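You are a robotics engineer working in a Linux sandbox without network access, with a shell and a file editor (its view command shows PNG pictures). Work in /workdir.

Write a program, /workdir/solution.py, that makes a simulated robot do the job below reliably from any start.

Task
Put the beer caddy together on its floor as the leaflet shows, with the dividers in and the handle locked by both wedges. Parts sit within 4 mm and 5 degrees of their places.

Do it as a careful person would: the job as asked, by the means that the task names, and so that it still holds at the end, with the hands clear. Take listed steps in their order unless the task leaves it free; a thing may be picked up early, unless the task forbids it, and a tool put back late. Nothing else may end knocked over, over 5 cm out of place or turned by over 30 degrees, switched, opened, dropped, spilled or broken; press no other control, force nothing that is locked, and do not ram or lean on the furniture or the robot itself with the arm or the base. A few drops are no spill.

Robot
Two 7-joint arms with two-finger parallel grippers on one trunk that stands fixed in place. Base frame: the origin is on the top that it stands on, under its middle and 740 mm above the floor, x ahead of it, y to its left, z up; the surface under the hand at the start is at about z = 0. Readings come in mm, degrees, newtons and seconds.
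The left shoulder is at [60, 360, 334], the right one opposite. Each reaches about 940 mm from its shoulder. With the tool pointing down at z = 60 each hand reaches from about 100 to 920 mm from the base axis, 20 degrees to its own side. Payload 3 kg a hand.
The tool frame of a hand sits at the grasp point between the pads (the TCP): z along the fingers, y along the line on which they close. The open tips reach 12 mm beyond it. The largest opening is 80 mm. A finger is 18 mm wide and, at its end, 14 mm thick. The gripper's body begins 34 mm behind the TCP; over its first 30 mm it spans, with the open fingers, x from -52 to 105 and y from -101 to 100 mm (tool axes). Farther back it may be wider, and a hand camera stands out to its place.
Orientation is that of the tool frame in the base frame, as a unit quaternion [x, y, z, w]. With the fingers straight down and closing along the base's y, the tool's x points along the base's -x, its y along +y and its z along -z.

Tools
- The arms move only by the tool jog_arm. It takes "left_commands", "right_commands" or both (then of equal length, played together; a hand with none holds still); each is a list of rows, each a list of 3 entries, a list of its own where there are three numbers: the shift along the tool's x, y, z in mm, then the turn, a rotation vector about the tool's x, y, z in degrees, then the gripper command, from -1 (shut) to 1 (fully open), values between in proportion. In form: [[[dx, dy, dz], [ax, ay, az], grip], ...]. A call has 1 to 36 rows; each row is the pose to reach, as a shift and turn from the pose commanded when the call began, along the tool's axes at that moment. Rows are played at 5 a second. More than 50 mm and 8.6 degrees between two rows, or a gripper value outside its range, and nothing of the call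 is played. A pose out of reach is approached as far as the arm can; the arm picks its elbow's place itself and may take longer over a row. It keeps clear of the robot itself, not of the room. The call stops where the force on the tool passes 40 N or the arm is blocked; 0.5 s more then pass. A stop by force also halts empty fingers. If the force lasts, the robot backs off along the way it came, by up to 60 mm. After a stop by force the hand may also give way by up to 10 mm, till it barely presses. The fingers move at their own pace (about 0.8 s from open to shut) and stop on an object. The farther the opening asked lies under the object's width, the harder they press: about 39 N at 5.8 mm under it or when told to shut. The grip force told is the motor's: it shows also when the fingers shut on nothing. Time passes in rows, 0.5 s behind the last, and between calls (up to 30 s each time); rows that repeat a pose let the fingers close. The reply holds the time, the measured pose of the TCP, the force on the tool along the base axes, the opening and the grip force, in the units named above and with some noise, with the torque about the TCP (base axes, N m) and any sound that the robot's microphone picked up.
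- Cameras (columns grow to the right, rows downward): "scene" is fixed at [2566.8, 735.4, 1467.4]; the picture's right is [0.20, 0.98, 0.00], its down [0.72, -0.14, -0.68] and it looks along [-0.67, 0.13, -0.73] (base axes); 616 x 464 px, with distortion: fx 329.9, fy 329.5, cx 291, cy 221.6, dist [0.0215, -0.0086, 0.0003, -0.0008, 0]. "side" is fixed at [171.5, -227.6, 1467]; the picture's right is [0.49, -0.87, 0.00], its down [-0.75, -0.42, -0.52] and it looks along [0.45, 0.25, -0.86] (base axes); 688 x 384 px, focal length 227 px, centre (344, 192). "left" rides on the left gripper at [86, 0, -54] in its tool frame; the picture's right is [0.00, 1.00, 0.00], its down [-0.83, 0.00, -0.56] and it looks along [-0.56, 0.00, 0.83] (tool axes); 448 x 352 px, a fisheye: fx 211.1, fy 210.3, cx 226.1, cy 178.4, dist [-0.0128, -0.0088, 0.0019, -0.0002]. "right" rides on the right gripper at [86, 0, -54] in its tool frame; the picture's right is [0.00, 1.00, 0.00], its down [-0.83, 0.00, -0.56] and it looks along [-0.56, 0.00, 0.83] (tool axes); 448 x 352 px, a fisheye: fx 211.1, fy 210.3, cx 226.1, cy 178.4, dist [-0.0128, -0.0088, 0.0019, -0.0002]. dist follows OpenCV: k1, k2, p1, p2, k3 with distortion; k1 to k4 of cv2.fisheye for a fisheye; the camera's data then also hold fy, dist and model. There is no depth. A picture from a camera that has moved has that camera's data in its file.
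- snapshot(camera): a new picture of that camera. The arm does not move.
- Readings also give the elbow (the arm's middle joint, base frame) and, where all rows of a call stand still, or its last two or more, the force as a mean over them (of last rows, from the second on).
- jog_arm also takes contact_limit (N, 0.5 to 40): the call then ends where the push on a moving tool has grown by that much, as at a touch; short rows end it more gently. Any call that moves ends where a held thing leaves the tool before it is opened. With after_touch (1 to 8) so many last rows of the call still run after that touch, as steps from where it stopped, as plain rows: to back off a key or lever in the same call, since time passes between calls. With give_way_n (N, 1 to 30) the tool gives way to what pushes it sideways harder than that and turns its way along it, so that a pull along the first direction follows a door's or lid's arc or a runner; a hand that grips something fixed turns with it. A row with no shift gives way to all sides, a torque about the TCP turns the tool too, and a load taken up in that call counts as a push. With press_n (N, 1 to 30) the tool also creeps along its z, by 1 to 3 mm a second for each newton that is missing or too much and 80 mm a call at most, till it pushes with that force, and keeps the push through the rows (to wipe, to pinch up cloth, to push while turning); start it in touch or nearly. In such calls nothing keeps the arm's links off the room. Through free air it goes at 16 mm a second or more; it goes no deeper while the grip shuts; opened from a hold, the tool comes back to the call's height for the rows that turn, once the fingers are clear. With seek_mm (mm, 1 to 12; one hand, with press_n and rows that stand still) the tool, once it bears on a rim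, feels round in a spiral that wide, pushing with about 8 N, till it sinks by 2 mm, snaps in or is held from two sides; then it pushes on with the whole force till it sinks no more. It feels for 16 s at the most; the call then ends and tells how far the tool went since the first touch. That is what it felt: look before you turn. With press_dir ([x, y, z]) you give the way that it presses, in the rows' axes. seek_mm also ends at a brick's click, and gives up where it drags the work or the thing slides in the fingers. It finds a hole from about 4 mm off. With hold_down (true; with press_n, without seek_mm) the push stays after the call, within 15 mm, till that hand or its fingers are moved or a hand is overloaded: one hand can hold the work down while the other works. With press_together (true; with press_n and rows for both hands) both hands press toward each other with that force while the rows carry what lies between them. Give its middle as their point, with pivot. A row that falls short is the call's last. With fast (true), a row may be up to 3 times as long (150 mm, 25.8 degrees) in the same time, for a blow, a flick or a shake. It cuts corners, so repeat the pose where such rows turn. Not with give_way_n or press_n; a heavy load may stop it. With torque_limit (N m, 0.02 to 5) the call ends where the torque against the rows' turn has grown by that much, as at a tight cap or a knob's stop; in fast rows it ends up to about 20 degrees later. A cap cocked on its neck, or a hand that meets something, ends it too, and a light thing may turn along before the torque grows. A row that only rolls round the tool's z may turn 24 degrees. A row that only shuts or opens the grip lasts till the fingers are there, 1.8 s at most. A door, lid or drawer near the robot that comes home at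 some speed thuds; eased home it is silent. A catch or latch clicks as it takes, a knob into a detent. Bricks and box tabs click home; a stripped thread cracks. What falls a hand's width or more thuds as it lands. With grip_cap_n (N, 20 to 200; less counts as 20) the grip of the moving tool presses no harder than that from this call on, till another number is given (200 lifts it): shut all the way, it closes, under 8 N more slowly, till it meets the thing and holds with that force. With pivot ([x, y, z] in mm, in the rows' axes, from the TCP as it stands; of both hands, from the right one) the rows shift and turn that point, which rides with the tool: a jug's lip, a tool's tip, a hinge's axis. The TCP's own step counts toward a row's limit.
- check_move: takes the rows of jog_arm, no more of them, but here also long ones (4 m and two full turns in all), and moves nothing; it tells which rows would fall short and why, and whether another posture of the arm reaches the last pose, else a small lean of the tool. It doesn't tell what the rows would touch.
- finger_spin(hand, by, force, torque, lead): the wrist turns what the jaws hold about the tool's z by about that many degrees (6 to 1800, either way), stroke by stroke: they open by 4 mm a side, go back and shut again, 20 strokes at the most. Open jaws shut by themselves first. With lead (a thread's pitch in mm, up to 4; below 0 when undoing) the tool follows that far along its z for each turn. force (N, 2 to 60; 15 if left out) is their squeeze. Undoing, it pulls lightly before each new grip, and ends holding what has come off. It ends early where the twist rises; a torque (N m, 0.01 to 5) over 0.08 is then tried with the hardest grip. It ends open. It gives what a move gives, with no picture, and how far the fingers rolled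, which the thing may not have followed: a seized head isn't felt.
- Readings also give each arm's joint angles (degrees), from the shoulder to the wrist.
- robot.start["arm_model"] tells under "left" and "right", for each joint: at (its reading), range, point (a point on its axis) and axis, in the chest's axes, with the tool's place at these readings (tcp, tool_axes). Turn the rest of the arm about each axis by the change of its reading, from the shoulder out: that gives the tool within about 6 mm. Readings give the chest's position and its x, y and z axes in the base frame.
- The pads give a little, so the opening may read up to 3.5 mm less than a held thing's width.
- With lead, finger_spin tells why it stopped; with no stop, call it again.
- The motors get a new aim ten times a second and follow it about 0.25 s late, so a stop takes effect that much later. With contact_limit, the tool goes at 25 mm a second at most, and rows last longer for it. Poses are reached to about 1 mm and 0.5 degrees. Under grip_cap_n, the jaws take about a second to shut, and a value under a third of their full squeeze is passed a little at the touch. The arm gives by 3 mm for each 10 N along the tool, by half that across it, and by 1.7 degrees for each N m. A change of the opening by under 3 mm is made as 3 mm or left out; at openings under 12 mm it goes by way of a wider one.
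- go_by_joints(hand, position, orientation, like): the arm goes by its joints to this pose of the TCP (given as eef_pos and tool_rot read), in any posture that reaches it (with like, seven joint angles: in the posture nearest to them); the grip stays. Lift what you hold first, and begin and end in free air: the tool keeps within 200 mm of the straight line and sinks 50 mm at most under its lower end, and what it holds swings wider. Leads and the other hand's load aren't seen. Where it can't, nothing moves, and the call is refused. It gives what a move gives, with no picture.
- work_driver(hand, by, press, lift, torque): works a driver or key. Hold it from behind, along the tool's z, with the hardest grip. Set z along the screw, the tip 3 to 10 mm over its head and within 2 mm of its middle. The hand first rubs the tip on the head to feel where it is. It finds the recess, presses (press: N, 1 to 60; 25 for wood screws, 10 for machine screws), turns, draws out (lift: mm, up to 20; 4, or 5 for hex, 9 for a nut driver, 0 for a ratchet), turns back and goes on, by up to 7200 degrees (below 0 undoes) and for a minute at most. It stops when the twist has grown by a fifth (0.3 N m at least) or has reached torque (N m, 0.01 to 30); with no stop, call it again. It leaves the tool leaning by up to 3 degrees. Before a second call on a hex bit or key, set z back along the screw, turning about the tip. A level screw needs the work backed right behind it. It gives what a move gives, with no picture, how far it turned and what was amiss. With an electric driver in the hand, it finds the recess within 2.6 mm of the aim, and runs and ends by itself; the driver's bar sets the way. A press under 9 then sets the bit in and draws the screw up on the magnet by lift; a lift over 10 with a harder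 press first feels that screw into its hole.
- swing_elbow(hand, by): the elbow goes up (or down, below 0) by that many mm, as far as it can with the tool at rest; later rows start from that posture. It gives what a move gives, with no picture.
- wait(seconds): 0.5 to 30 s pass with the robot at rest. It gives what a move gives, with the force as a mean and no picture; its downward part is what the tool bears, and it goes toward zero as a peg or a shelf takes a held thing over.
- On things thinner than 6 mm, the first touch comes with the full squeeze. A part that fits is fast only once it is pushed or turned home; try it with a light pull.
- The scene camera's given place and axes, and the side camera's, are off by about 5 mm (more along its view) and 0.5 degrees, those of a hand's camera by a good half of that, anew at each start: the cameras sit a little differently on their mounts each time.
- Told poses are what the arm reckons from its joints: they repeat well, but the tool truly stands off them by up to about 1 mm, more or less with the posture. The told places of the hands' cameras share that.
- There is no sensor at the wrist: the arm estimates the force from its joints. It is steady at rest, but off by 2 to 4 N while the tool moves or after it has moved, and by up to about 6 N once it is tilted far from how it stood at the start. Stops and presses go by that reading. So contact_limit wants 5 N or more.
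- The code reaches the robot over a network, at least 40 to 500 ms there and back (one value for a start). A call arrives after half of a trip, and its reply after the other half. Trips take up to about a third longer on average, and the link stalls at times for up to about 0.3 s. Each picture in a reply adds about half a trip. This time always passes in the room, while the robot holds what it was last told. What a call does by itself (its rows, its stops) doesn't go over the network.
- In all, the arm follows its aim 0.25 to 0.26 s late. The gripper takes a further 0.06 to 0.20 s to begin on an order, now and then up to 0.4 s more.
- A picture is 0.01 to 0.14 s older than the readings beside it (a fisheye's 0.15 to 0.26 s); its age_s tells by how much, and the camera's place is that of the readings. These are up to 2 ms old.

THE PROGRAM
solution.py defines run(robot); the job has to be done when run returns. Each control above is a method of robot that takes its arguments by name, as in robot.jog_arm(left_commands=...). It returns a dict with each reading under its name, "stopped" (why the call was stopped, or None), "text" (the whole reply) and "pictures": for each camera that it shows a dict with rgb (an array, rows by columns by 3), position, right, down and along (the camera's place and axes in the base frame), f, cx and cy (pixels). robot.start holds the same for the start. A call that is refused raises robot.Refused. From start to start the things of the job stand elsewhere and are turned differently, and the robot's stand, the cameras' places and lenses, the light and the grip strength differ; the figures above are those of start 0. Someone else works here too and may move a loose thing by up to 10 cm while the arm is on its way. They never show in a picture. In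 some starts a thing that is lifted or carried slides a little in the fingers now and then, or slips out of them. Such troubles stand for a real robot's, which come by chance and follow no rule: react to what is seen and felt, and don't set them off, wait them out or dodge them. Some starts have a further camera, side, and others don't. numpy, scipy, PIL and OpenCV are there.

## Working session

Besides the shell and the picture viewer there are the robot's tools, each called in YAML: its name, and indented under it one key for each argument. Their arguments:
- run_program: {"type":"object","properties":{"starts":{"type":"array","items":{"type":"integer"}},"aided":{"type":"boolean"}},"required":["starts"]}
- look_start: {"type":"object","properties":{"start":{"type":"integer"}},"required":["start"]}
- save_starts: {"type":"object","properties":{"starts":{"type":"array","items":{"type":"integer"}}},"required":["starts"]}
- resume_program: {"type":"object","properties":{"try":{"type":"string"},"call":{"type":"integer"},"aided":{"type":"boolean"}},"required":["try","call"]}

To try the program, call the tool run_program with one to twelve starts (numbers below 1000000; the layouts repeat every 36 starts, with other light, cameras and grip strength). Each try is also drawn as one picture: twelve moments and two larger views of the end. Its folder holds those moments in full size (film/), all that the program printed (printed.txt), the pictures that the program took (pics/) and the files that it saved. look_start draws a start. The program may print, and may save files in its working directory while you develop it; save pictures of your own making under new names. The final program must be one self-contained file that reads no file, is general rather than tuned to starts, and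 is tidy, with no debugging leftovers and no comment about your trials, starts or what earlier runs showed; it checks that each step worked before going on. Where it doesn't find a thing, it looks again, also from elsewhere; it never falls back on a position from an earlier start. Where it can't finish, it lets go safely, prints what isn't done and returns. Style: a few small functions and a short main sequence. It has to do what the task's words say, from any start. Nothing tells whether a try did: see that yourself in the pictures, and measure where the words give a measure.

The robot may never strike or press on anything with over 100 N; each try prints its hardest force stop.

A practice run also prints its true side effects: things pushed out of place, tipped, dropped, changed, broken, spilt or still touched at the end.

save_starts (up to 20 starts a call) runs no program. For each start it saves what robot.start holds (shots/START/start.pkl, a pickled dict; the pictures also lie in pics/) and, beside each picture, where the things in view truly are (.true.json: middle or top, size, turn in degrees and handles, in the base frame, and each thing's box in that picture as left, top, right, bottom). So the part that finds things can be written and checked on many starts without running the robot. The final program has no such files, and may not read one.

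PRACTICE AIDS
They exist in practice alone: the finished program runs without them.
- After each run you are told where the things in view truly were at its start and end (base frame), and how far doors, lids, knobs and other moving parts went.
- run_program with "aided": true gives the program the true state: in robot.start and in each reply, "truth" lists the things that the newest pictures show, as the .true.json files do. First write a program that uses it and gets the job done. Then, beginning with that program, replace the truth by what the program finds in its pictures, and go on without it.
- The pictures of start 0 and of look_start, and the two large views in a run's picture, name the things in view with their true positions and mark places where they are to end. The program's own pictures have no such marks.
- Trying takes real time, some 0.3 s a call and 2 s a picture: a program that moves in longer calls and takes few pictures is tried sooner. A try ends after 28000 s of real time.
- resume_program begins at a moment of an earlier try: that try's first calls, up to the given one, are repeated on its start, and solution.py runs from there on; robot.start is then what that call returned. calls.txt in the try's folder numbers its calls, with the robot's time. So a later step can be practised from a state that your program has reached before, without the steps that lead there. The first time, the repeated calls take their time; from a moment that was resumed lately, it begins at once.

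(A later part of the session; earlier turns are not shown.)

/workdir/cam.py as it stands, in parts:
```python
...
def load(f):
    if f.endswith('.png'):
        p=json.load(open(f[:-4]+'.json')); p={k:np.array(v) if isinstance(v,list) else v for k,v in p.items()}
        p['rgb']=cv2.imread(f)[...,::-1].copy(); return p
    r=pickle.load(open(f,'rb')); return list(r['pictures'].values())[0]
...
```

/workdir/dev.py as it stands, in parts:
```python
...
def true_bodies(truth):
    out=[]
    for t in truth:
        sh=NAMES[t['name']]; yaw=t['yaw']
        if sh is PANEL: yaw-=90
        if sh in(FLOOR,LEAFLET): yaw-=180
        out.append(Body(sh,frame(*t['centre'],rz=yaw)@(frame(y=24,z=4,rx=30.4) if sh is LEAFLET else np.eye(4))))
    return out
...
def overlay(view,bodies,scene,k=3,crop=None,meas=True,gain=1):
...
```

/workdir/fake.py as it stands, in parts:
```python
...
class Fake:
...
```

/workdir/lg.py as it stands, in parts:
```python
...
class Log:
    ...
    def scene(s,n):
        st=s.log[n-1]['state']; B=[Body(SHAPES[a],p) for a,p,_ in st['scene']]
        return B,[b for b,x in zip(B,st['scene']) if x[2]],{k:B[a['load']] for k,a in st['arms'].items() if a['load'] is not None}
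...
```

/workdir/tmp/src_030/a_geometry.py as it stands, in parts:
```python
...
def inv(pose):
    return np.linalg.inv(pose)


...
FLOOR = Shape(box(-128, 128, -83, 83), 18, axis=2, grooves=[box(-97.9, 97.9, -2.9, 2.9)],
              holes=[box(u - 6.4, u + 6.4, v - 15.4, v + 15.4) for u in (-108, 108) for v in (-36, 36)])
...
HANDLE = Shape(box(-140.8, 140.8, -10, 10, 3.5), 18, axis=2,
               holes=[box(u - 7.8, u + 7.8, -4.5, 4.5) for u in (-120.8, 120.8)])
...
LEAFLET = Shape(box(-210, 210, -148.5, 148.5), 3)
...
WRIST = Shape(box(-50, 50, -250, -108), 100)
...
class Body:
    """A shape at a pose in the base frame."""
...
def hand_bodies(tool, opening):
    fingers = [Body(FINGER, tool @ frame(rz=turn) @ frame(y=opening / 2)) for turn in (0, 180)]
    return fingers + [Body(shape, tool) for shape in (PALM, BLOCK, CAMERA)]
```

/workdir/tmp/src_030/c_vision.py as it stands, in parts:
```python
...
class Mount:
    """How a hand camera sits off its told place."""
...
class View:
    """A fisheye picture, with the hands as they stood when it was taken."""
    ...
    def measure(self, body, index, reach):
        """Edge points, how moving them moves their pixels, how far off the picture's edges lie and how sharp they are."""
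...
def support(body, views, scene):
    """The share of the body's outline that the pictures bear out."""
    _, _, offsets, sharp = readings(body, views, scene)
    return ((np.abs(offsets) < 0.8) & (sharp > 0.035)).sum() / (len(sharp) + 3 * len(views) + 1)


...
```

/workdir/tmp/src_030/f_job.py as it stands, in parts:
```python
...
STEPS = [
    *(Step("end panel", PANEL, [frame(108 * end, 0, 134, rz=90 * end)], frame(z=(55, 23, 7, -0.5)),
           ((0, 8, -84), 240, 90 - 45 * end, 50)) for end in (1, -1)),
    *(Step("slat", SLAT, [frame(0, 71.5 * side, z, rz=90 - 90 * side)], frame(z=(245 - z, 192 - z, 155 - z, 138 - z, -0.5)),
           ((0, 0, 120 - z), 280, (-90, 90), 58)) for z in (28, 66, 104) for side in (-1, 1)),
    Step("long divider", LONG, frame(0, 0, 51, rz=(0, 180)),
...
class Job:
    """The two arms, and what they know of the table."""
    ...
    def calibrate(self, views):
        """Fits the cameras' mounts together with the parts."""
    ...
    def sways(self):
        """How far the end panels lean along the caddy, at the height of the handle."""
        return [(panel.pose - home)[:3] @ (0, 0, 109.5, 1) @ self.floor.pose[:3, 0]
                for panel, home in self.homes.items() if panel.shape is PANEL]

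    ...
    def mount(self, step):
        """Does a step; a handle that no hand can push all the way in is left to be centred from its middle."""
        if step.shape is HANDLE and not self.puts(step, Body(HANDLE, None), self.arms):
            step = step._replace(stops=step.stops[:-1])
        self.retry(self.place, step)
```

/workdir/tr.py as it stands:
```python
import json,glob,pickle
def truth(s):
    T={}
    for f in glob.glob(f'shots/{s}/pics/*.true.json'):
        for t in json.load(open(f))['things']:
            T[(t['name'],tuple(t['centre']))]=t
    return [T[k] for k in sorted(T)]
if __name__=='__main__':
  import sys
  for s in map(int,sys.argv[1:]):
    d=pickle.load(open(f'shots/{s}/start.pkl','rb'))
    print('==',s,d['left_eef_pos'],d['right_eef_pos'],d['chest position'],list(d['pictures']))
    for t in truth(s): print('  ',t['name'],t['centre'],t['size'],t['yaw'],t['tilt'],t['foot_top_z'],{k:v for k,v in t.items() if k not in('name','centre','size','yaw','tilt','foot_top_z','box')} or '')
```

```bash
cd /workdir && cat > t_84.py <<'E'
from fake import *
from lg import Log
import json,io,contextlib,os
from PIL import Image
D='runs/030_start84'
fs={int(f.split('/')[-1].split('_')[0]):f for f in glob.glob(D+'/pics/*.png') if not f.split('/')[-1].startswith('000')}
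st=pickle.load(open('shots/12/start.pkl','rb'))
def pic(n):
    p=json.load(open(fs[n][:-3]+'json')); p['rgb']=np.array(Image.open(fs[n]).convert('RGB')); return p
J=Job(Fake(12)); CT=inv(J.left.tool)@View(st['pictures']['left'],Mount(),[]).pose
def views(*ns,w={}):
    A=[getattr(J,fs[n].split('_')[-1][:-4]) for n in ns]
    for a,n in zip(A,ns): a.tool=View(pic(n),Mount(),[]).pose@inv(CT); a.width=w.get(a.side,80)
    return [View(pic(n),a.mount,hand_bodies(a.tool,a.width)+(hand_bodies(a.other.tool,a.other.width)+[Body(WRIST,a.other.tool)] if len(ns)>1 else [])) for a,n in zip(A,ns)]
if not os.path.exists('tmp/m84.pkl'):
    J.scene+=[b for b in true_bodies(truth(12)) if b.shape is not LEAFLET]; J.floor=[b for b in J.scene if b.shape is FLOOR][0]
    V=[views(n)[0] for n in sorted(fs)[:14]]; J.calibrate(V); J.calibrate(V); print([round(support(b,V,J.scene),2) for b in J.scene])
    pickle.dump((J.left.mount.pose,J.right.mount.pose,J.floor.pose),open('tmp/m84.pkl','wb'))
J.left.mount.pose,J.right.mount.pose,F=pickle.load(open('tmp/m84.pkl','rb'))
J.floor=Body(FLOOR,F); J.scene[:]=J.built[:]=[J.floor]+[Body(s.shape,F@s.goals[0]) for s in STEPS[:11]]; J.homes={b:b.pose for b in J.built[1:]}
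H=Body(HANDLE,np.eye(4)); J.scene.append(H)
def meas(n,grip=None,doubt=0):
    a=getattr(J,fs[n].split('_')[-1][:-4]); V=views(n,n+1,w={a.side:19.4}); J.look=lambda *x:V; a.load=H; a.other.load=None
    if grip is not None: a.grip=grip
    H.pose=a.tool@a.grip; print(n,end=' '); J.measure(a,doubt); g=inv(a.grip); print('    grasp',g[:3,3],g[:3,2]); return V
if __name__=='__main__':
    views(792,793); g=inv(J.left.tool)@F@STEPS[11].goals[0]@STEPS[11].stops[0]; print(inv(g)[:3,3],inv(g)[:3,2]); I=[]
    for n in (792,801,806):
        V=meas(n,g if n==792 else None); I+=[overlay(v,[H],J.scene,2) for v in V]
    cv2.imwrite('tmp/m.png',np.vstack([np.hstack(I[k:k+2]) for k in (0,2,4)]))
    for n,a in ((822,J.right),(917,J.left)):
        views(n,n+1); g=inv(a.tool)@F@STEPS[11].goals[0]@STEPS[11].stops[0]; print(inv(g)[:3,3],inv(g)[:3,2]); meas(n,g)
E
python t_84.py
```

```text
[np.float64(0.97), np.float64(0.77), np.float64(0.78), np.float64(0.89), np.float64(0.71), np.float64(0.87), np.float64(0.77), np.float64(0.89), np.float64(0.9), np.float64(0.92), np.float64(0.9), np.float64(0.87), np.float64(0.86), np.float64(0.73), np.float64(0.75)]
[-129.18   -0.      5.64] [-0.01  0.   -1.  ]
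792 [0.8, 0.78, 0.78] in hand 0.82 [ -9.93  -0.12 -15.75   0.24   7.26   0.18] 0.61
    grasp [-121.      0.54    6.15] [ 0.12  0.   -0.99]
801 [0.76, 0.74, 0.73] in hand 0.77 [ 7.12  0.68 -9.99  0.01  4.34 -0.02] 0.53
    grasp [-128.98   -0.17    6.41] [ 0.2  -0.   -0.98]
806 in hand 0.79 [ 1.23 -1.66  0.33 -0.02  0.08  0.03] 0.15
    grasp [-130.22    1.57    5.9 ] [ 0.2   0.   -0.98]
[-129.25    1.88    8.54] [-0.26  0.   -0.97]
822 in hand 0.82 [-0.08  0.88 -1.26  0.27 -0.31  0.06] 0.04
    grasp [-129.11    1.19   10.5 ] [-0.26 -0.   -0.96]
[-129.55   -0.82    5.39] [-0.   -0.01 -1.  ]
917 [0.74, 0.6, 0.28] in hand 0.63 [ 2.46  0.01 -0.82 -0.39  0.2  -0.09] 0.08
    grasp [-132.03   -1.07    5.73] [ 0. -0. -1.]
```

View /workdir/tmp/m.png

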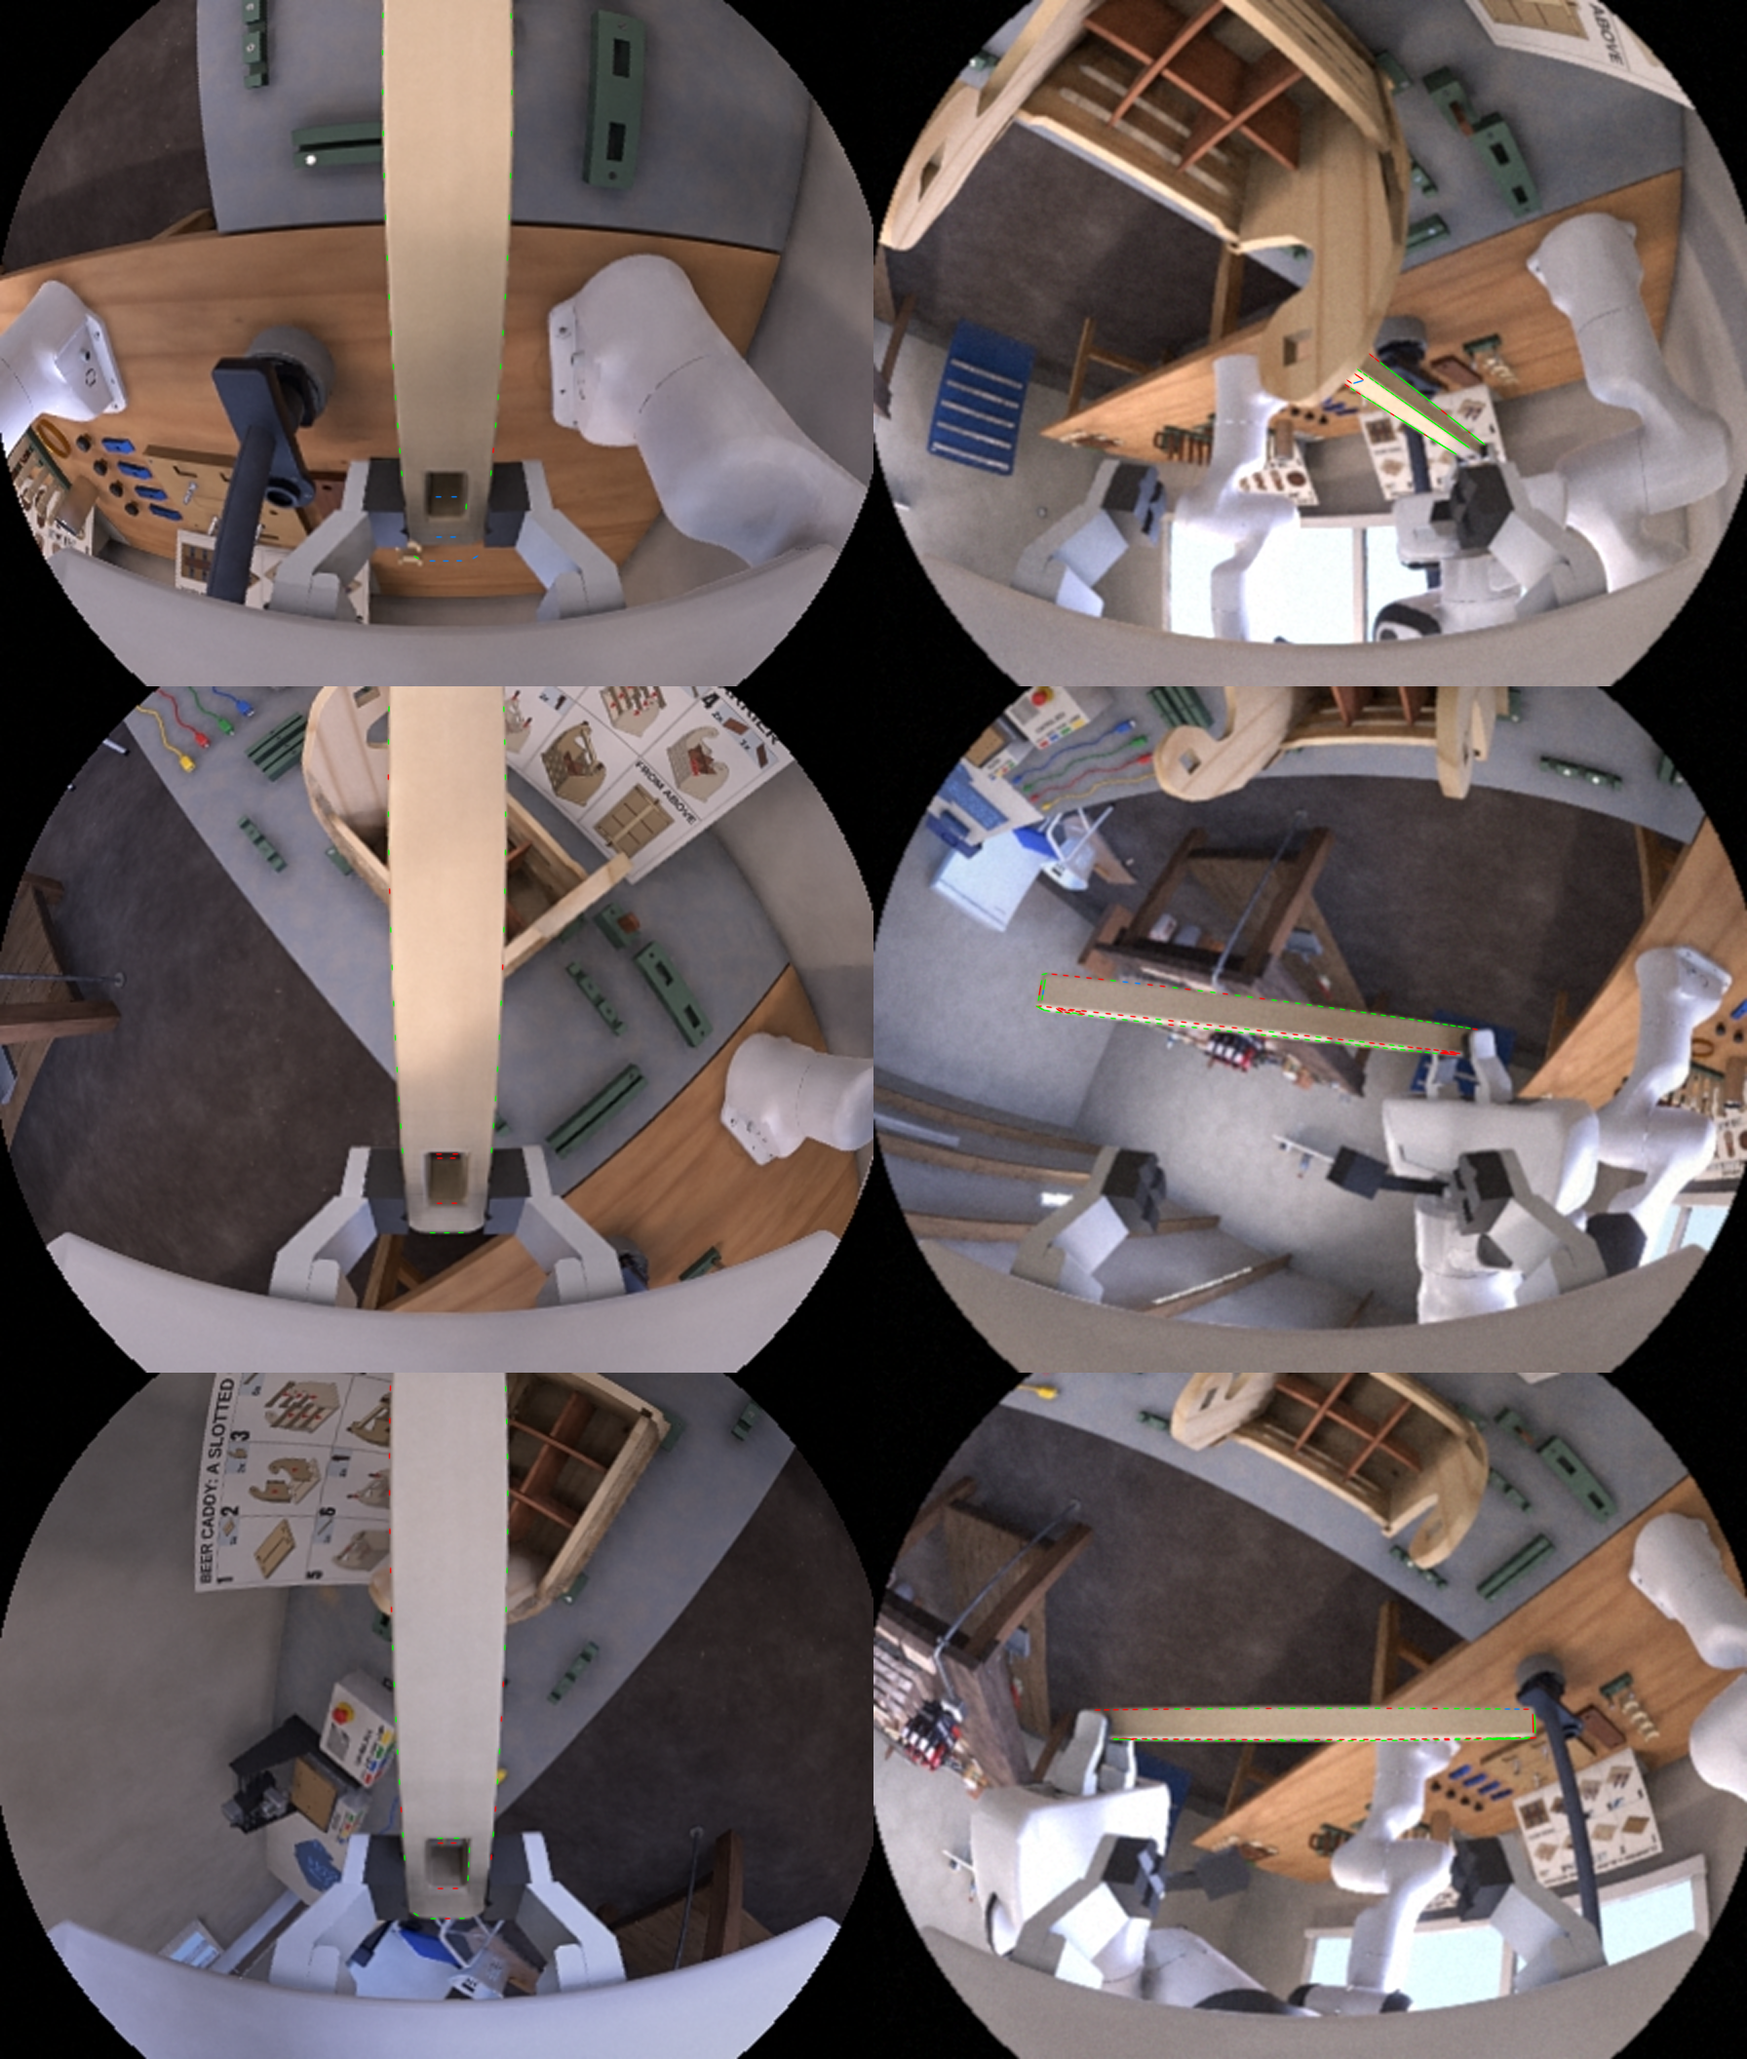

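```bash
cd /workdir && cat > t_84b.py <<'E'
from t_84 import *
views(822,823); g=inv(J.right.tool)@F@STEPS[11].goals[0]@STEPS[11].stops[0]; I=[]
for n in (822,827,833,839,846,852,858,864,870,876,882,900):
    V=meas(n,g if n==822 else None,0.17*(822<n<900)); print('      sway',np.round(J.sways(),1))
    if n in (900,): I+=[overlay(v,[H],J.scene,2) for v in V]
views(917,918); g=inv(J.left.tool)@F@STEPS[11].goals[0]@STEPS[11].stops[0]
for n in (917,922,927,934,939,944):
    V=meas(n,g if n==917 else None,0.17*(n>917))
    if n in (917,934): I+=[overlay(v,[H],J.scene,2) for v in V]
cv2.imwrite('tmp/m.png',np.vstack([np.hstack(I[k:k+2]) for k in (0,2,4)]))
E
python t_84b.py
```

```text
822 in hand 0.82 [-0.08  0.88 -1.26  0.27 -0.31  0.06] 0.04
    grasp [-129.11    1.19   10.5 ] [-0.26 -0.   -0.96]
      sway [-14.3   1.1]
827 [0.67, 0.52, 0.49] in hand 0.69 [-1.35  0.3  -0.7  -0.01  0.25  0.03] 0.21
    grasp [-127.8     0.97   10.63] [-0.26 -0.   -0.97]
      sway [0.  1.1]
833 in hand 0.76 [-1.69  0.12 -0.41  0.   -0.02  0.  ] 0.28
    grasp [-126.11    0.85   11.09] [-0.26 -0.   -0.97]
      sway [-14.3   1.1]
839 [0.69, 0.48, 0.48] in hand 0.71 [-0.16 -0.14  0.1   0.    0.1  -0.01] -0.0
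    grasp [-125.97    0.96   10.76] [-0.26 -0.   -0.97]
      sway [-14.3   1.1]
846 in hand 0.7 [-1.45  0.14 -0.19  0.   -0.16  0.02] 0.26
    grasp [-124.48    0.87   11.31] [-0.26 -0.   -0.97]
      sway [-14.3   1.1]
852 [0.64, 0.6, 0.57] in hand 0.7 [-0.05 -0.08  0.13 -0.    0.24 -0.02] 0.14
    grasp [-124.47    0.9    10.66] [-0.26 -0.   -0.97]
      sway [0.  1.1]
858 [0.72, 0.52, 0.5] in hand 0.69 [-0.14  0.15 -0.14  0.   -0.17  0.02] 0.04
    grasp [-124.3     0.8    11.17] [-0.26 -0.   -0.97]
      sway [-3.3  1.1]
864 [0.63, 0.59, 0.58] in hand 0.67 [-0.15  0.02  0.11  0.   -0.08  0.  ] 0.02
    grasp [-124.13    0.78   11.24] [-0.26 -0.   -0.97]
      sway [0.  1.1]
870 [0.64, 0.56, 0.55] in hand 0.6 [ 0.01 -0.28 -0.2   0.    0.03 -0.02] -0.02
    grasp [-124.15    1.01   11.38] [-0.26 -0.   -0.97]
      sway [-14.3   1.1]
876 in hand 0.72 [-1.58  0.21 -0.38 -0.    0.57  0.02] 0.21
    grasp [-122.68    0.85   10.55] [-0.25 -0.   -0.97]
      sway [-14.3   1.1]
882 [0.64, 0.64, 0.54] in hand 0.66 [-0.22  0.12  0.09 -0.    0.    0.01] -0.14
    grasp [-122.47    0.75   10.44] [-0.25 -0.   -0.97]
      sway [-3.3  1.1]
900 [0.71, 0.65, 0.6] in hand 0.75 [ 8.84 -0.84  0.3   0.01  0.02 -0.02] 0.26
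    grasp [-131.31    1.54   10.09] [-0.25 -0.   -0.97]
      sway [10.5  1.1]
917 [0.74, 0.6, 0.28] in hand 0.63 [ 2.46  0.01 -0.82 -0.39  0.2  -0.09] 0.08
    grasp [-132.03   -1.07    5.73] [ 0. -0. -1.]
922 in hand 0.7 [ 0.16  0.06 -0.03 -0.   -0.04  0.  ] 0.13
    grasp [-132.19   -1.12    5.86] [ 0.  0. -1.]
927 in hand 0.73 [ 0.11 -0.29 -0.38  0.    0.   -0.02] 0.14
    grasp [-132.3    -0.88    6.23] [ 0. -0. -1.]
934 [0.75, 0.66, 0.62] in hand 0.66 [ 0.31  0.35 -0.48  0.    0.33 -0.  ] 0.1
    grasp [-132.65   -1.23    5.96] [ 0.01 -0.   -1.  ]
939 in hand 0.74 [ 0.2  -0.25 -0.16  0.01  0.01  0.02] 0.08
    grasp [-132.86   -0.95    6.1 ] [ 0.01 -0.   -1.  ]
944 [0.72, 0.68, 0.63] in hand 0.69 [ 0.1   0.4  -0.1  -0.01  0.03  0.  ] -0.03
    grasp [-132.96   -1.34    6.13] [ 0.01 -0.   -1.  ]
```

```bash
cd /workdir && cmp solution.py tmp/final_030.py && echo same && wc -l solution.py && python -m py_compile solution.py && echo compiled && grep -n "open(\|imwrite\|pickle\|truth\|np.save\|np.load" solution.py; grep -n "^import\|^from" solution.py; grep -n -i "start [0-9]\|trial\|debug\|earlier run" solution.py; ls
```

```text
same
1580 solution.py
compiled
6:from collections import namedtuple
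7:from contextlib import suppress
8:from functools import cache, cached_property
9:from itertools import product
11:import cv2
12:import numpy as np
13:from scipy.ndimage import distance_transform_edt, gaussian_filter, gaussian_filter1d
14:from scipy.sparse.csgraph import dijkstra
15:from scipy.spatial.distance import cdist
16:from scipy.spatial.transform import Rotation
__pycache__
build.py
cam.py
conv.py
dev.py
dg.py
dg2.py
e_mem.py
e_r.py
e_r2.py
e_w.py
e_x.py
ed.py
f2.sh
fake.py
final.py
h_drop.py
lg.py
lib0.py
mont.py
p.sh
pics
rect.py
runs
shots
solution.py
src
start0
t_18.py
t_18b.py
t_67.py
t_84.py
t_84b.py
t_aim.py
t_al.py
t_b.py
t_b2.py
t_b3.py
t_ba.py
t_c.py
t_ch.py
t_cl.py
t_col.py
t_diag.py
t_e.py
t_end.py
t_fake.py
t_fit.py
t_fl.py
t_fl2.py
t_flip.py
t_fp.py
t_fs.py
t_fs2.py
t_fw.py
t_fw2.py
t_g.py
t_gj.py
t_h.py
t_h2.py
t_hl.py
t_ho.py
t_hp.py
t_kin.py
t_l.py
t_la.py
t_la2.py
t_la3.py
t_la4.py
t_la5.py
t_leaf.py
t_ln.py
t_ln2.py
t_m.py
t_m2.py
t_me.py
t_mem.py
t_mem2.py
t_mo.py
t_o.py
t_p.py
t_pic.py
t_pk.py
t_plan.py
t_pole.py
t_put.py
t_pv.py
t_q.py
t_r.py
t_r2.py
t_ref.py
t_res.py
t_rm.py
t_rs.py
t_rv.py
t_s.py
t_s2.py
t_sd.py
t_search.py
t_seq.py
t_sg.py
t_sh.py
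t_show.py
t_sl.py
t_slip.py
t_sn.py
t_sp.py
t_st.py
t_v.py
t_views.py
t_w.py
t_wd.py
t_wf.py
t_wf2.py
t_wg.py
t_wo.py
t_wt.py
t_wv.py
t_x.py
t_z.py
tmp
tr.py
tr2.py
```

```bash
cd /workdir && sed -n 1,420p solution.py
```

```text
"""Builds the slotted beer caddy with two arms, in the order of its leaflet.

Parts are found and measured by fitting their outlines to the hand cameras' pictures.
One hand carries a part while the other one watches it go in. Units are mm and degrees.
"""
from collections import namedtuple
from contextlib import suppress
from functools import cache, cached_property
from itertools import product

import cv2
import numpy as np
from scipy.ndimage import distance_transform_edt, gaussian_filter, gaussian_filter1d
from scipy.sparse.csgraph import dijkstra
from scipy.spatial.distance import cdist
from scipy.spatial.transform import Rotation


class Trouble(Exception):
    """A step did not work."""


# ---------------------------------------------------------------- poses (4 x 4 matrices)

def frame(x=0.0, y=0.0, z=0.0, rx=0.0, ry=0.0, rz=0.0):
    """A shift, then turns about z, y and x; arrays give a stack of poses."""
    values = np.stack(np.broadcast_arrays(x, y, z, rx, ry, rz), -1).astype(float)
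    return rigid(Rotation.from_euler("xyz", values[..., 3:], degrees=True).as_matrix(), values[..., :3])


def rigid(axes, place):
    pose = np.zeros(np.shape(place)[:-1] + (4, 4))
    pose[..., :3, :3], pose[..., :3, 3], pose[..., 3, 3] = axes, place, 1
    return pose


def from_step(step):
    """The pose for a shift and a rotation vector."""
    step = np.array(step, float)
    return rigid(Rotation.from_rotvec(step[..., 3:], degrees=True).as_matrix(), step[..., :3])


def to_step(start, end):
    """The shift and rotation vector from one pose to another, in the axes of the first."""
    change = inv(start) @ end
    turn = Rotation.from_matrix(change[..., :3, :3]).as_rotvec(degrees=True)
    return np.concatenate([change[..., :3, 3], turn], -1)


def apart(start, end):
    """The distance and the angle between poses."""
    step = to_step(start, end)
    return norm(step[..., :3]), norm(step[..., 3:])


def between(start, end, mm, degrees):
    """Poses on the straight way to end, at most that far from each other."""
    distance, angle = apart(start, end)
    count = int(max(1, np.ceil(distance / mm), np.ceil(angle / degrees)))
    return start @ from_step(np.arange(1, count + 1)[:, None] / count * to_step(start, end))


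def combinations(*values):
    """Every combination of the values, as one array for each."""
    return np.array(list(product(*values))).T


def in_batches(function, size, *arrays):
    """What a function gives for all rows of the arrays, worked out for so many at a time."""
    starts = range(0, max(len(arrays[0]), 1), size)
    return np.concatenate([function(*(array[k:k + size] for array in arrays)) for k in starts])


def inv(pose):
    return np.linalg.inv(pose)


def norm(vectors):
    return np.sqrt(np.einsum("...k,...k", vectors, vectors))


def unit(vectors):
    return vectors / (norm(vectors)[..., None] + 1e-12)


def nearest_axis(vector):
    return np.trunc(vector / np.abs(vector).max())


def turned(pose, vectors):
    return vectors @ np.swapaxes(pose[..., :3, :3], -1, -2)


def placed(pose, points):
    return turned(pose, points) + pose[..., None, :3, 3]


# ---------------------------------------------------------------- shapes

HALF_TURNS = frame(rx=[0, 0, 180, 180], rz=[0, 180, 0, 180])
FLIP = HALF_TURNS[1]


class Shape:
    """A board: a counter-clockwise outline, drawn out along one axis, with holes and grooves."""
    CELL, RIM, GROOVE, EASED = 0.25, 12, 6, 0.22

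    def __init__(self, outline, thickness, axis=1, holes=(), grooves=()):
        self.outline, self.half = np.array(outline, float), thickness / 2
        self.holes = [np.array(hole, float)[::-1] for hole in holes]
        self.grooves = [np.array(groove, float)[::-1] for groove in grooves]
        self.axes = np.eye(3)[[k for k in range(3) if k != axis] + [axis]]
        self.low = np.r_[self.outline.min(0), -self.half] @ self.axes
        self.high = np.r_[self.outline.max(0), self.half] @ self.axes
        self.corner = self.outline.min(0) - self.RIM
        self.solid_map = self.distance_map([self.outline] + self.holes)
        self.groove_map = self.distance_map(self.grooves) if grooves else None
        self.points, self.along, self.face, self.side, self.across = self.edge_samples()
        self.core = self.points - 4 * self.side - 2 * self.face
        self.skin = self.skin_samples()
        self.twins = np.array([turn for turn in HALF_TURNS if self.alike(turn)])

    def alike(self, turn):
        return self.distance(placed(turn, self.points)).max() < 1

    def distance_map(self, polygons):
        size = ((np.ptp(self.outline, axis=0) + 2 * self.RIM) / self.CELL).astype(int)
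        mask = np.zeros(size[::-1], np.uint8)
        cv2.fillPoly(mask, [np.round((p - self.corner) / self.CELL).astype(np.int32) for p in polygons], 1)
        outside, inside = (cv2.distanceTransform(m, cv2.DIST_L2, 5) for m in (1 - mask, mask))
        return (outside - np.maximum(inside - 1, 0)) * self.CELL

    def distance(self, points):
        """Signed distance from the surface, below zero inside."""
        local = points @ self.axes.T
        cell = (local[..., :2] - self.corner) / self.CELL
        within = np.clip(cell, 0, np.array(self.solid_map.shape[::-1]) - 1)
        column, row = np.moveaxis(np.round(within).astype(int), -1, 0)
        flat = self.solid_map[row, column] + norm(cell - within) * self.CELL
        deep = np.abs(local[..., 2]) - self.half
        distance = np.where((flat > 0) & (deep > 0), np.hypot(flat, deep), np.maximum(flat, deep))
        if self.groove_map is None:
            return distance
        return np.maximum(distance, np.minimum(-self.groove_map[row, column], local[..., 2] - self.half + self.GROOVE))

    def edge_samples(self):
        """Points on the convex edges: direction, both faces' normals and the way across the narrow face."""
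        rings = [(p, (1, -1), 2 * self.half) for p in [self.outline] + self.holes]
        rings += [(p, (1,), self.GROOVE) for p in self.grooves]
        up, rows = np.array([0, 0, 1.0]), []
        for polygon, signs, depth in rings:
            corners = np.c_[polygon, np.zeros(len(polygon))]
            for before, a, b in zip(np.roll(corners, 1, 0), corners, np.roll(corners, -1, 0)):
                along, last = unit(b - a), unit(a - before)
                out, count = np.cross(along, up), int(round(norm(b - a) ** 0.8 / 2.2 - 0.6))
                for k, sign in product(range(count), signs):
                    point = a + (b - a) * (k + 0.75) / (count + 0.5) + sign * self.half * up
                    rows.append((point, along, sign * up, out, -sign * depth * up))
                if np.cross(last, along)[2] > 0.6 and len(signs) == 2:
                    rows += [(a + k * (self.half - 2) * up, up, np.cross(last, up), out, 0 * up)
                             for k in (-0.6, -0.2, 0.2, 0.6)]
        rows = np.array(rows) @ self.axes
        rows[:, 0] -= self.EASED * (rows[:, 2] + rows[:, 3])
        real = self.distance(rows[:, 0] - 0.5 * (rows[:, 2] + rows[:, 3])) < 0
        return rows[real].transpose(1, 0, 2)

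    def skin_samples(self):
        """Points all over the surface, so close along the edges that no board passes between them unnoticed."""
        rim = np.concatenate([np.linspace(a, b, int(norm(b - a) / 8) + 1, endpoint=False)
                              for a, b in zip(self.outline, np.roll(self.outline, -1, 0))])
        grid = combinations(*map(np.arange, self.outline.min(0), self.outline.max(0), (16, 16))).T
        grid = grid[self.distance(grid @ self.axes[:2]) < -2]
        layers = [(np.r_[rim, grid], level) for level in (-self.half, self.half)]
        layers += [(np.r_[self.outline, rim[k % 4::4]], level)
                   for k, level in enumerate(np.linspace(-self.half, self.half, int(self.half / 4) + 2)[1:-1])]
        return np.concatenate([flat @ self.axes[:2] + level * self.axes[2] for flat, level in layers])


def box(u0, u1, v0, v1, bevel=0.0):
    if not bevel:
        return [(u0, v0), (u1, v0), (u1, v1), (u0, v1)]
    return [(u0, v0 + bevel), (u0 + bevel, v0), (u1 - bevel, v0), (u1, v0 + bevel),
            (u1, v1 - bevel), (u1 - bevel, v1), (u0 + bevel, v1), (u0, v1 - bevel)]


def mirrored(half):
    """A whole outline from its right half, listed from the bottom up."""
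    return list(half) + [(-u, v) for u, v in half[::-1]]


FLOOR = Shape(box(-128, 128, -83, 83), 18, axis=2, grooves=[box(-97.9, 97.9, -2.9, 2.9)],
              holes=[box(u - 6.4, u + 6.4, v - 15.4, v + 15.4) for u in (-108, 108) for v in (-36, 36)])
PANEL = Shape([(-83, -125), (-51, -125), (-51, -140), (-49, -142), (-23, -142), (-21, -140), (-21, -125),
               (21, -125), (21, -140), (23, -142), (49, -142), (51, -140), (51, -125), (83, -125),
               (83, -10), (79.8, 20), (66.5, 68), (56.5, 93), (43.2, 116.5), (30.5, 129.5), (10, 141), (2, 142),
               (-7, 141), (-25.5, 130), (-31, 122), (-33.5, 104), (-32, 97), (-26, 87), (-14, 77), (5, 72), (9, 67),
               (12.3, 55), (11.3, 45), (4, 35.5), (-7, 24), (-39, 8.2), (-78, -5.8), (-83, -9)], 12,
              holes=[box(-10.5, 10.5, 100, 119)], grooves=[box(u - 5, u + 5, -150, 150) for u in (-71.5, 71.5)])
SLAT = Shape(mirrored([(79.5, -14), (86.5, -19), (105, -19), (107.3, -16.5),
                       (107.3, 16.5), (105, 19), (86.5, 19), (79.5, 14)]), 9)
LONG = Shape(mirrored([(97.5, -48), (97.5, 48), (39.9, 48), (36.9, 45), (36.9, 3), (31.1, 3), (31.1, 45), (28.1, 48)]), 5)
SHORT = Shape(mirrored([(2.9, 0), (2.9, -45), (66, -45), (66, 45)]), 5)
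HANDLE = Shape(box(-140.8, 140.8, -10, 10, 3.5), 18, axis=2,
               holes=[box(u - 7.8, u + 7.8, -4.5, 4.5) for u in (-120.8, 120.8)])
WEDGE = Shape([(-10.5, -31), (-9.5, -32), (-3.5, -32), (2.9, -1.5), (10.5, -1.5), (10.5, 26.7), (5.3, 32), (-10.5, 32)], 8)
LEAFLET = Shape(box(-210, 210, -148.5, 148.5), 3)
LEAFLET.core = np.array([(153, 0, 40), (70, 0, 45), (-35, 0, 40), (-150, 0, 45), (-55, 0, -90), (-153, 0, -85)])

FINGER = Shape([(0, -8), (10, -22), (10, -36), (27, -36), (27, -20), (15, 0), (14, 12), (0, 12)], 20, axis=0)
PALM = Shape([(-31, -108), (31, -108), (26, -70), (21, -40), (17, -34), (-17, -34), (-21, -40), (-26, -70)], 204)
BLOCK = Shape(box(-53, -20, -84, -42), 38)
WRIST = Shape(box(-50, 50, -250, -108), 100)
CAMERA = Shape([(30, -98), (92, -85), (111, -67), (98, -48), (79, -58), (76, -70), (30, -88)], 26)


class Body:
    """A shape at a pose in the base frame."""

    def __init__(self, shape, pose):
        self.shape, self.pose = shape, pose

    @property
    def place(self):
        return self.pose[:3, 3]

    @property
    def skin(self):
        return placed(self.pose, self.shape.skin)

    @property
    def fallen(self):
        return abs(self.pose[2, 2]) < 0.7

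    def distance(self, points):
        return self.shape.distance((points - self.place) @ self.pose[:3, :3])

    def hides(self, eye, points, margin):
        """Which of the points cannot be seen from the eye because of this body."""
        start = (points - self.place) @ self.pose[:3, :3]
        way = (eye - points) @ self.pose[:3, :3] + 1e-9
        a, b = (self.shape.low - margin - start) / way, (self.shape.high + margin - start) / way
        enter, leave = np.minimum(a, b).max(1).clip(0), np.maximum(a, b).min(1).clip(None, 1)
        hidden = enter < leave
        steps = np.linspace(enter[hidden], leave[hidden], 22)[1:-1, :, None]
        hidden[hidden] = (self.shape.distance(start[hidden] + steps * way[hidden]) < margin).any(0)
        return hidden


def hand_bodies(tool, opening):
    fingers = [Body(FINGER, tool @ frame(rz=turn) @ frame(y=opening / 2)) for turn in (0, 180)]
    return fingers + [Body(shape, tool) for shape in (PALM, BLOCK, CAMERA)]


# ---------------------------------------------------------------- kinematics

STRETCHED = 30  # the least bend of the elbow
SWEEP = np.array([12, 12, 10, 8, 5, 6, 3])  # about how many mm the hand moves for a degree of each joint
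# Balls that cover an arm: (back from the wrist, sideways, radius), and (x, y, z, radius) in the tool's axes.
FOREARM = [(0, -14, 52), (0, 20, 52), (0, 52, 53), (0, 80, 57), (45, 70, 54), (90, 58, 52), (140, 40, 54),
           (190, 15, 56), (250, 0, 58), (320, 0, 58), (384, 0, 58)]
FLANGE = [(0, 0, -h, 46) for h in (128, 155, 185, 215, 250)] + [(0, y, -124, 27) for y in (-68, 68)]


class Chain:
    """One arm's joints, from the model that the robot tells."""

    def __init__(self, start, side):
        model = start["arm_model"][side]
        chest = rigid(np.array(start["chest axes"]).T, start["chest position"])
        self.at = np.array(model["at"])
        self.low, self.high = np.array(model["range"]).T
        self.points = placed(chest, np.array(model["point"]))
        self.axes = unit(turned(chest, np.array(model["axis"])))
        axes = Rotation.from_matrix(np.array(model["tool_axes"]).T).as_matrix()
        self.tool = chest @ rigid(axes, model["tcp"])
        self.shoulder, self.mirror = self.points[0], np.sign(self.axes[0, 2])
        self.low[3] = STRETCHED

    def forward(self, joints):
        """Tool poses, joint points and joint axes for rows of joint angles."""
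        pose, points, axes = np.tile(np.eye(4), (len(joints), 1, 1)), [], []
        for point, axis, change in zip(self.points, self.axes, (joints - self.at).T):
            points.append(pose[:, :3, :3] @ point + pose[:, :3, 3])
            axes.append(pose[:, :3, :3] @ axis)
            turn = Rotation.from_rotvec(change[:, None] * axis, degrees=True).as_matrix()
            pose = pose @ rigid(turn, point - turn @ point)
        return pose @ self.tool, np.stack(points, 1), np.stack(axes, 1)

    def solve(self, tools, seeds, spare=5):
        """Joint angles near the seeds that give the tool poses, and where that worked."""
        joints = np.array(np.broadcast_to(seeds, (len(tools), 7)), float)
        open_rows = np.arange(len(tools))
        for _ in range(40):
            tool, points, axes = self.forward(joints[open_rows])
            turn = Rotation.from_matrix(tools[open_rows, :3, :3] @ tool[:, :3, :3].transpose(0, 2, 1)).as_rotvec()
            error = np.c_[(tools[open_rows, :3, 3] - tool[:, :3, 3]) / 300, turn]
            rates = np.concatenate([np.cross(axes, tool[:, None, :3, 3] - points) / 300, axes], 2)
            rates *= np.where(self.spare(joints[open_rows]) > spare + 0.01, 1, 0.2)[..., None]
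            gain = np.linalg.solve(rates.transpose(0, 2, 1) @ rates + 5e-4 * np.eye(6), error[..., None])
            step = np.degrees(rates @ gain)[..., 0]
            step *= np.minimum(1, 25 / (np.abs(step).max(1, keepdims=True) + 1e-9))
            joints[open_rows] = np.clip(joints[open_rows] + step, self.low + spare, self.high - spare)
            open_rows = open_rows[norm(error) > 1e-3]
            if not len(open_rows):
                break
        return joints, ~np.isin(np.arange(len(tools)), open_rows)

    def spare(self, joints):
        return np.minimum(joints - self.low, self.high - joints)

    def postures(self, tools, swings=(0,)):
        """Elbow-up postures for the tool poses: the poses' numbers and the joint angles."""
        wrist = tools[:, :3, 3] - 207 * tools[:, :3, 2] - self.shoulder
        heading = np.degrees(np.arctan2(wrist[:, 1], wrist[:, 0]))
        index, swing, roll = np.reshape(np.meshgrid(np.arange(len(tools)), swings, (-140, 40)), (3, -1))
        seeds = np.tile([0.0, 15, 0, 100, 0, 70, 0], (len(index), 1))
        seeds[:, 0], seeds[:, 2], seeds[:, 6] = self.mirror * (heading[index] + swing), -self.mirror * swing, roll
        joints, solved = self.solve(tools[index], seeds)
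        return index[solved], joints[solved]

    def strain(self, joints):
        """How awkward postures are: near the joints' ends, with a twisted arm or with a low elbow."""
        cramped, low = (1 - self.spare(joints) / 30).clip(0), (np.abs(joints[:, 1]) - 68).clip(0) / 6
        return norm(np.c_[cramped, joints[:, [2, 4]] / 120, low]) ** 2

    def balls(self, joints):
        """Centres and radii of balls that cover the arm from the shoulder to the hand."""
        tool, points, axes = self.forward(joints)
        elbow, wrist, bulge = points[:, 3], points[:, 5], self.mirror * axes[:, 5]
        back = axes[:, 4] * np.sign(((elbow - wrist) * axes[:, 4]).sum(1, keepdims=True))
        balls = [(wrist + a * back + b * bulge, r) for a, b, r in FOREARM]
        balls += [(elbow + b * axes[:, 3], 62) for b in (-45, 45)]
        balls += [(self.shoulder + b * axes[:, 1], 60) for b in (-70, 0, 70)]
        balls += [(self.shoulder + k * (points[:, 2] - self.shoulder), 68) for k in (0.3, 0.6, 0.9)]
        balls += [(tool[:, :3] @ (*centre, 1), r) for *centre, r in FLANGE]
        return np.stack([centre for centre, _ in balls], 1), np.array([r for _, r in balls])

    def distance(self, postures, points, radii=0):
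        """For each row of points or balls: its least distance from this arm in any of the postures."""
        centres, sizes = self.balls(postures)
        distances = cdist(points.reshape(-1, 3), centres.reshape(-1, 3)) - np.tile(sizes, len(postures))
        return (distances.min(1).reshape(points.shape[:2]) - radii).min(1)


# ---------------------------------------------------------------- pictures

DARK = (LONG, SHORT, WEDGE)


class Mount:
    """How a hand camera sits off its told place."""

    def __init__(self):
        self.pose = np.eye(4)


class View:
    """A fisheye picture, with the hands as they stood when it was taken."""
    STEP = 0.25

    def __init__(self, picture, mount, hands):
        axes = Rotation.from_matrix(np.array([picture[key] for key in ("right", "down", "along")]).T)
        self.pose, self.mount = rigid(axes.as_matrix(), picture["position"]), mount
        self.hands = [body for body in hands if body.distance(self.pose[:3, 3]) > 8]
        self.focal, self.centre = np.array([picture["f"], picture["fy"]]), np.array([picture["cx"], picture["cy"]])
        self.bend = np.r_[1, picture["dist"]][::-1]
        self.image = (picture["rgb"].astype(np.float32) / 255) ** 2

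    @property
    def camera(self):
        return self.pose @ self.mount.pose

    def project(self, points):
        local = (points - self.camera[:3, 3]) @ self.camera[:3, :3]
        off = np.hypot(local[..., :1], local[..., 1:2]) + 1e-9
        angle = np.minimum(np.arctan2(off, local[..., 2:]), 1.5)
        return self.centre + self.focal * local[..., :2] * (angle * np.polyval(self.bend, angle ** 2) / off)

    def shows(self, pixels):
        size = np.array(self.image.shape[1::-1])
        return ((pixels > 4) & (pixels < size - 5)).all(-1) & (norm(pixels - size / 2) < size[0] / 2 - 12)

    def sees(self, points, others):
        seen = self.shows(self.project(points))
        for body, margin in [(body, 1.5) for body in self.hands] + [(body, -0.2) for body in others]:
            seen[seen] = ~body.hides(self.camera[:3, 3], points[seen], margin)
        return seen

    def edges(self, body, scene):
        """The numbers of the body's edge points that are in sight."""
        shape, eye = body.shape, self.camera[:3, 3]
        points = placed(body.pose, shape.points)
        sight = unit(eye - points)
        face, side = ((turned(body.pose, normals) * sight).sum(1) for normals in (shape.face, shape.side))
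        pixels, across = self.crossings(points, turned(body.pose, shape.along))
        width = np.abs(((self.project(placed(body.pose, shape.points + shape.across)) - pixels) * across).sum(1))
        seen = (np.maximum(face, side) > 0) & ((np.minimum(face, side) < 0) | (width > 3) | (width == 0))
        seen &= (np.hypot(face, side) > 0.3) & above_rack(points)
        lifted = points + 0.6 * turned(body.pose, shape.face + shape.side)
        seen[seen] = self.sees(lifted[seen], {*scene, body})
        return np.flatnonzero(seen)

    def crossings(self, points, along):
        """The pixels of edge points, and the directions across the edges there."""
        pixels = self.project(points)
        return pixels, unit(self.project(points + 0.1 * along) - pixels)[..., ::-1] * (1, -1)

    def measure(self, body, index, reach):
        """Edge points, how moving them moves their pixels, how far off the picture's edges lie and how sharp they are."""
        points = placed(body.pose, body.shape.points[index])
        pixels, across = self.crossings(points, turned(body.pose, body.shape.along[index]))
        steps = np.arange(-2 * reach - 2, 2 * reach + 2.01, self.STEP)
        line = pixels[:, None] + steps[:, None] * across[:, None]
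        strips = [(line + k * across[:, None, ::-1] * (1, -1)).astype(np.float32) for k in (-1.5, -0.5, 0.5, 1.5)]
        profile = np.mean([cv2.remap(self.image, strip, None, cv2.INTER_LINEAR) for strip in strips], 0)
        slope = norm(gaussian_filter1d(profile, 0.6 / self.STEP, axis=1, order=1, mode="nearest")) / self.STEP
        level = np.sqrt(gaussian_filter1d(norm(profile), 1 / self.STEP, axis=1, mode="nearest") + 1e-3)
        sharp = slope / (2 * level * (level + 0.25))
        before, here, after = slope[:, :-2], slope[:, 1:-1], slope[:, 2:]
        merit = ((here > before) & (here >= after)) * sharp[:, 1:-1] / (1 + (steps[1:-1] / reach) ** 2) ** 2
```

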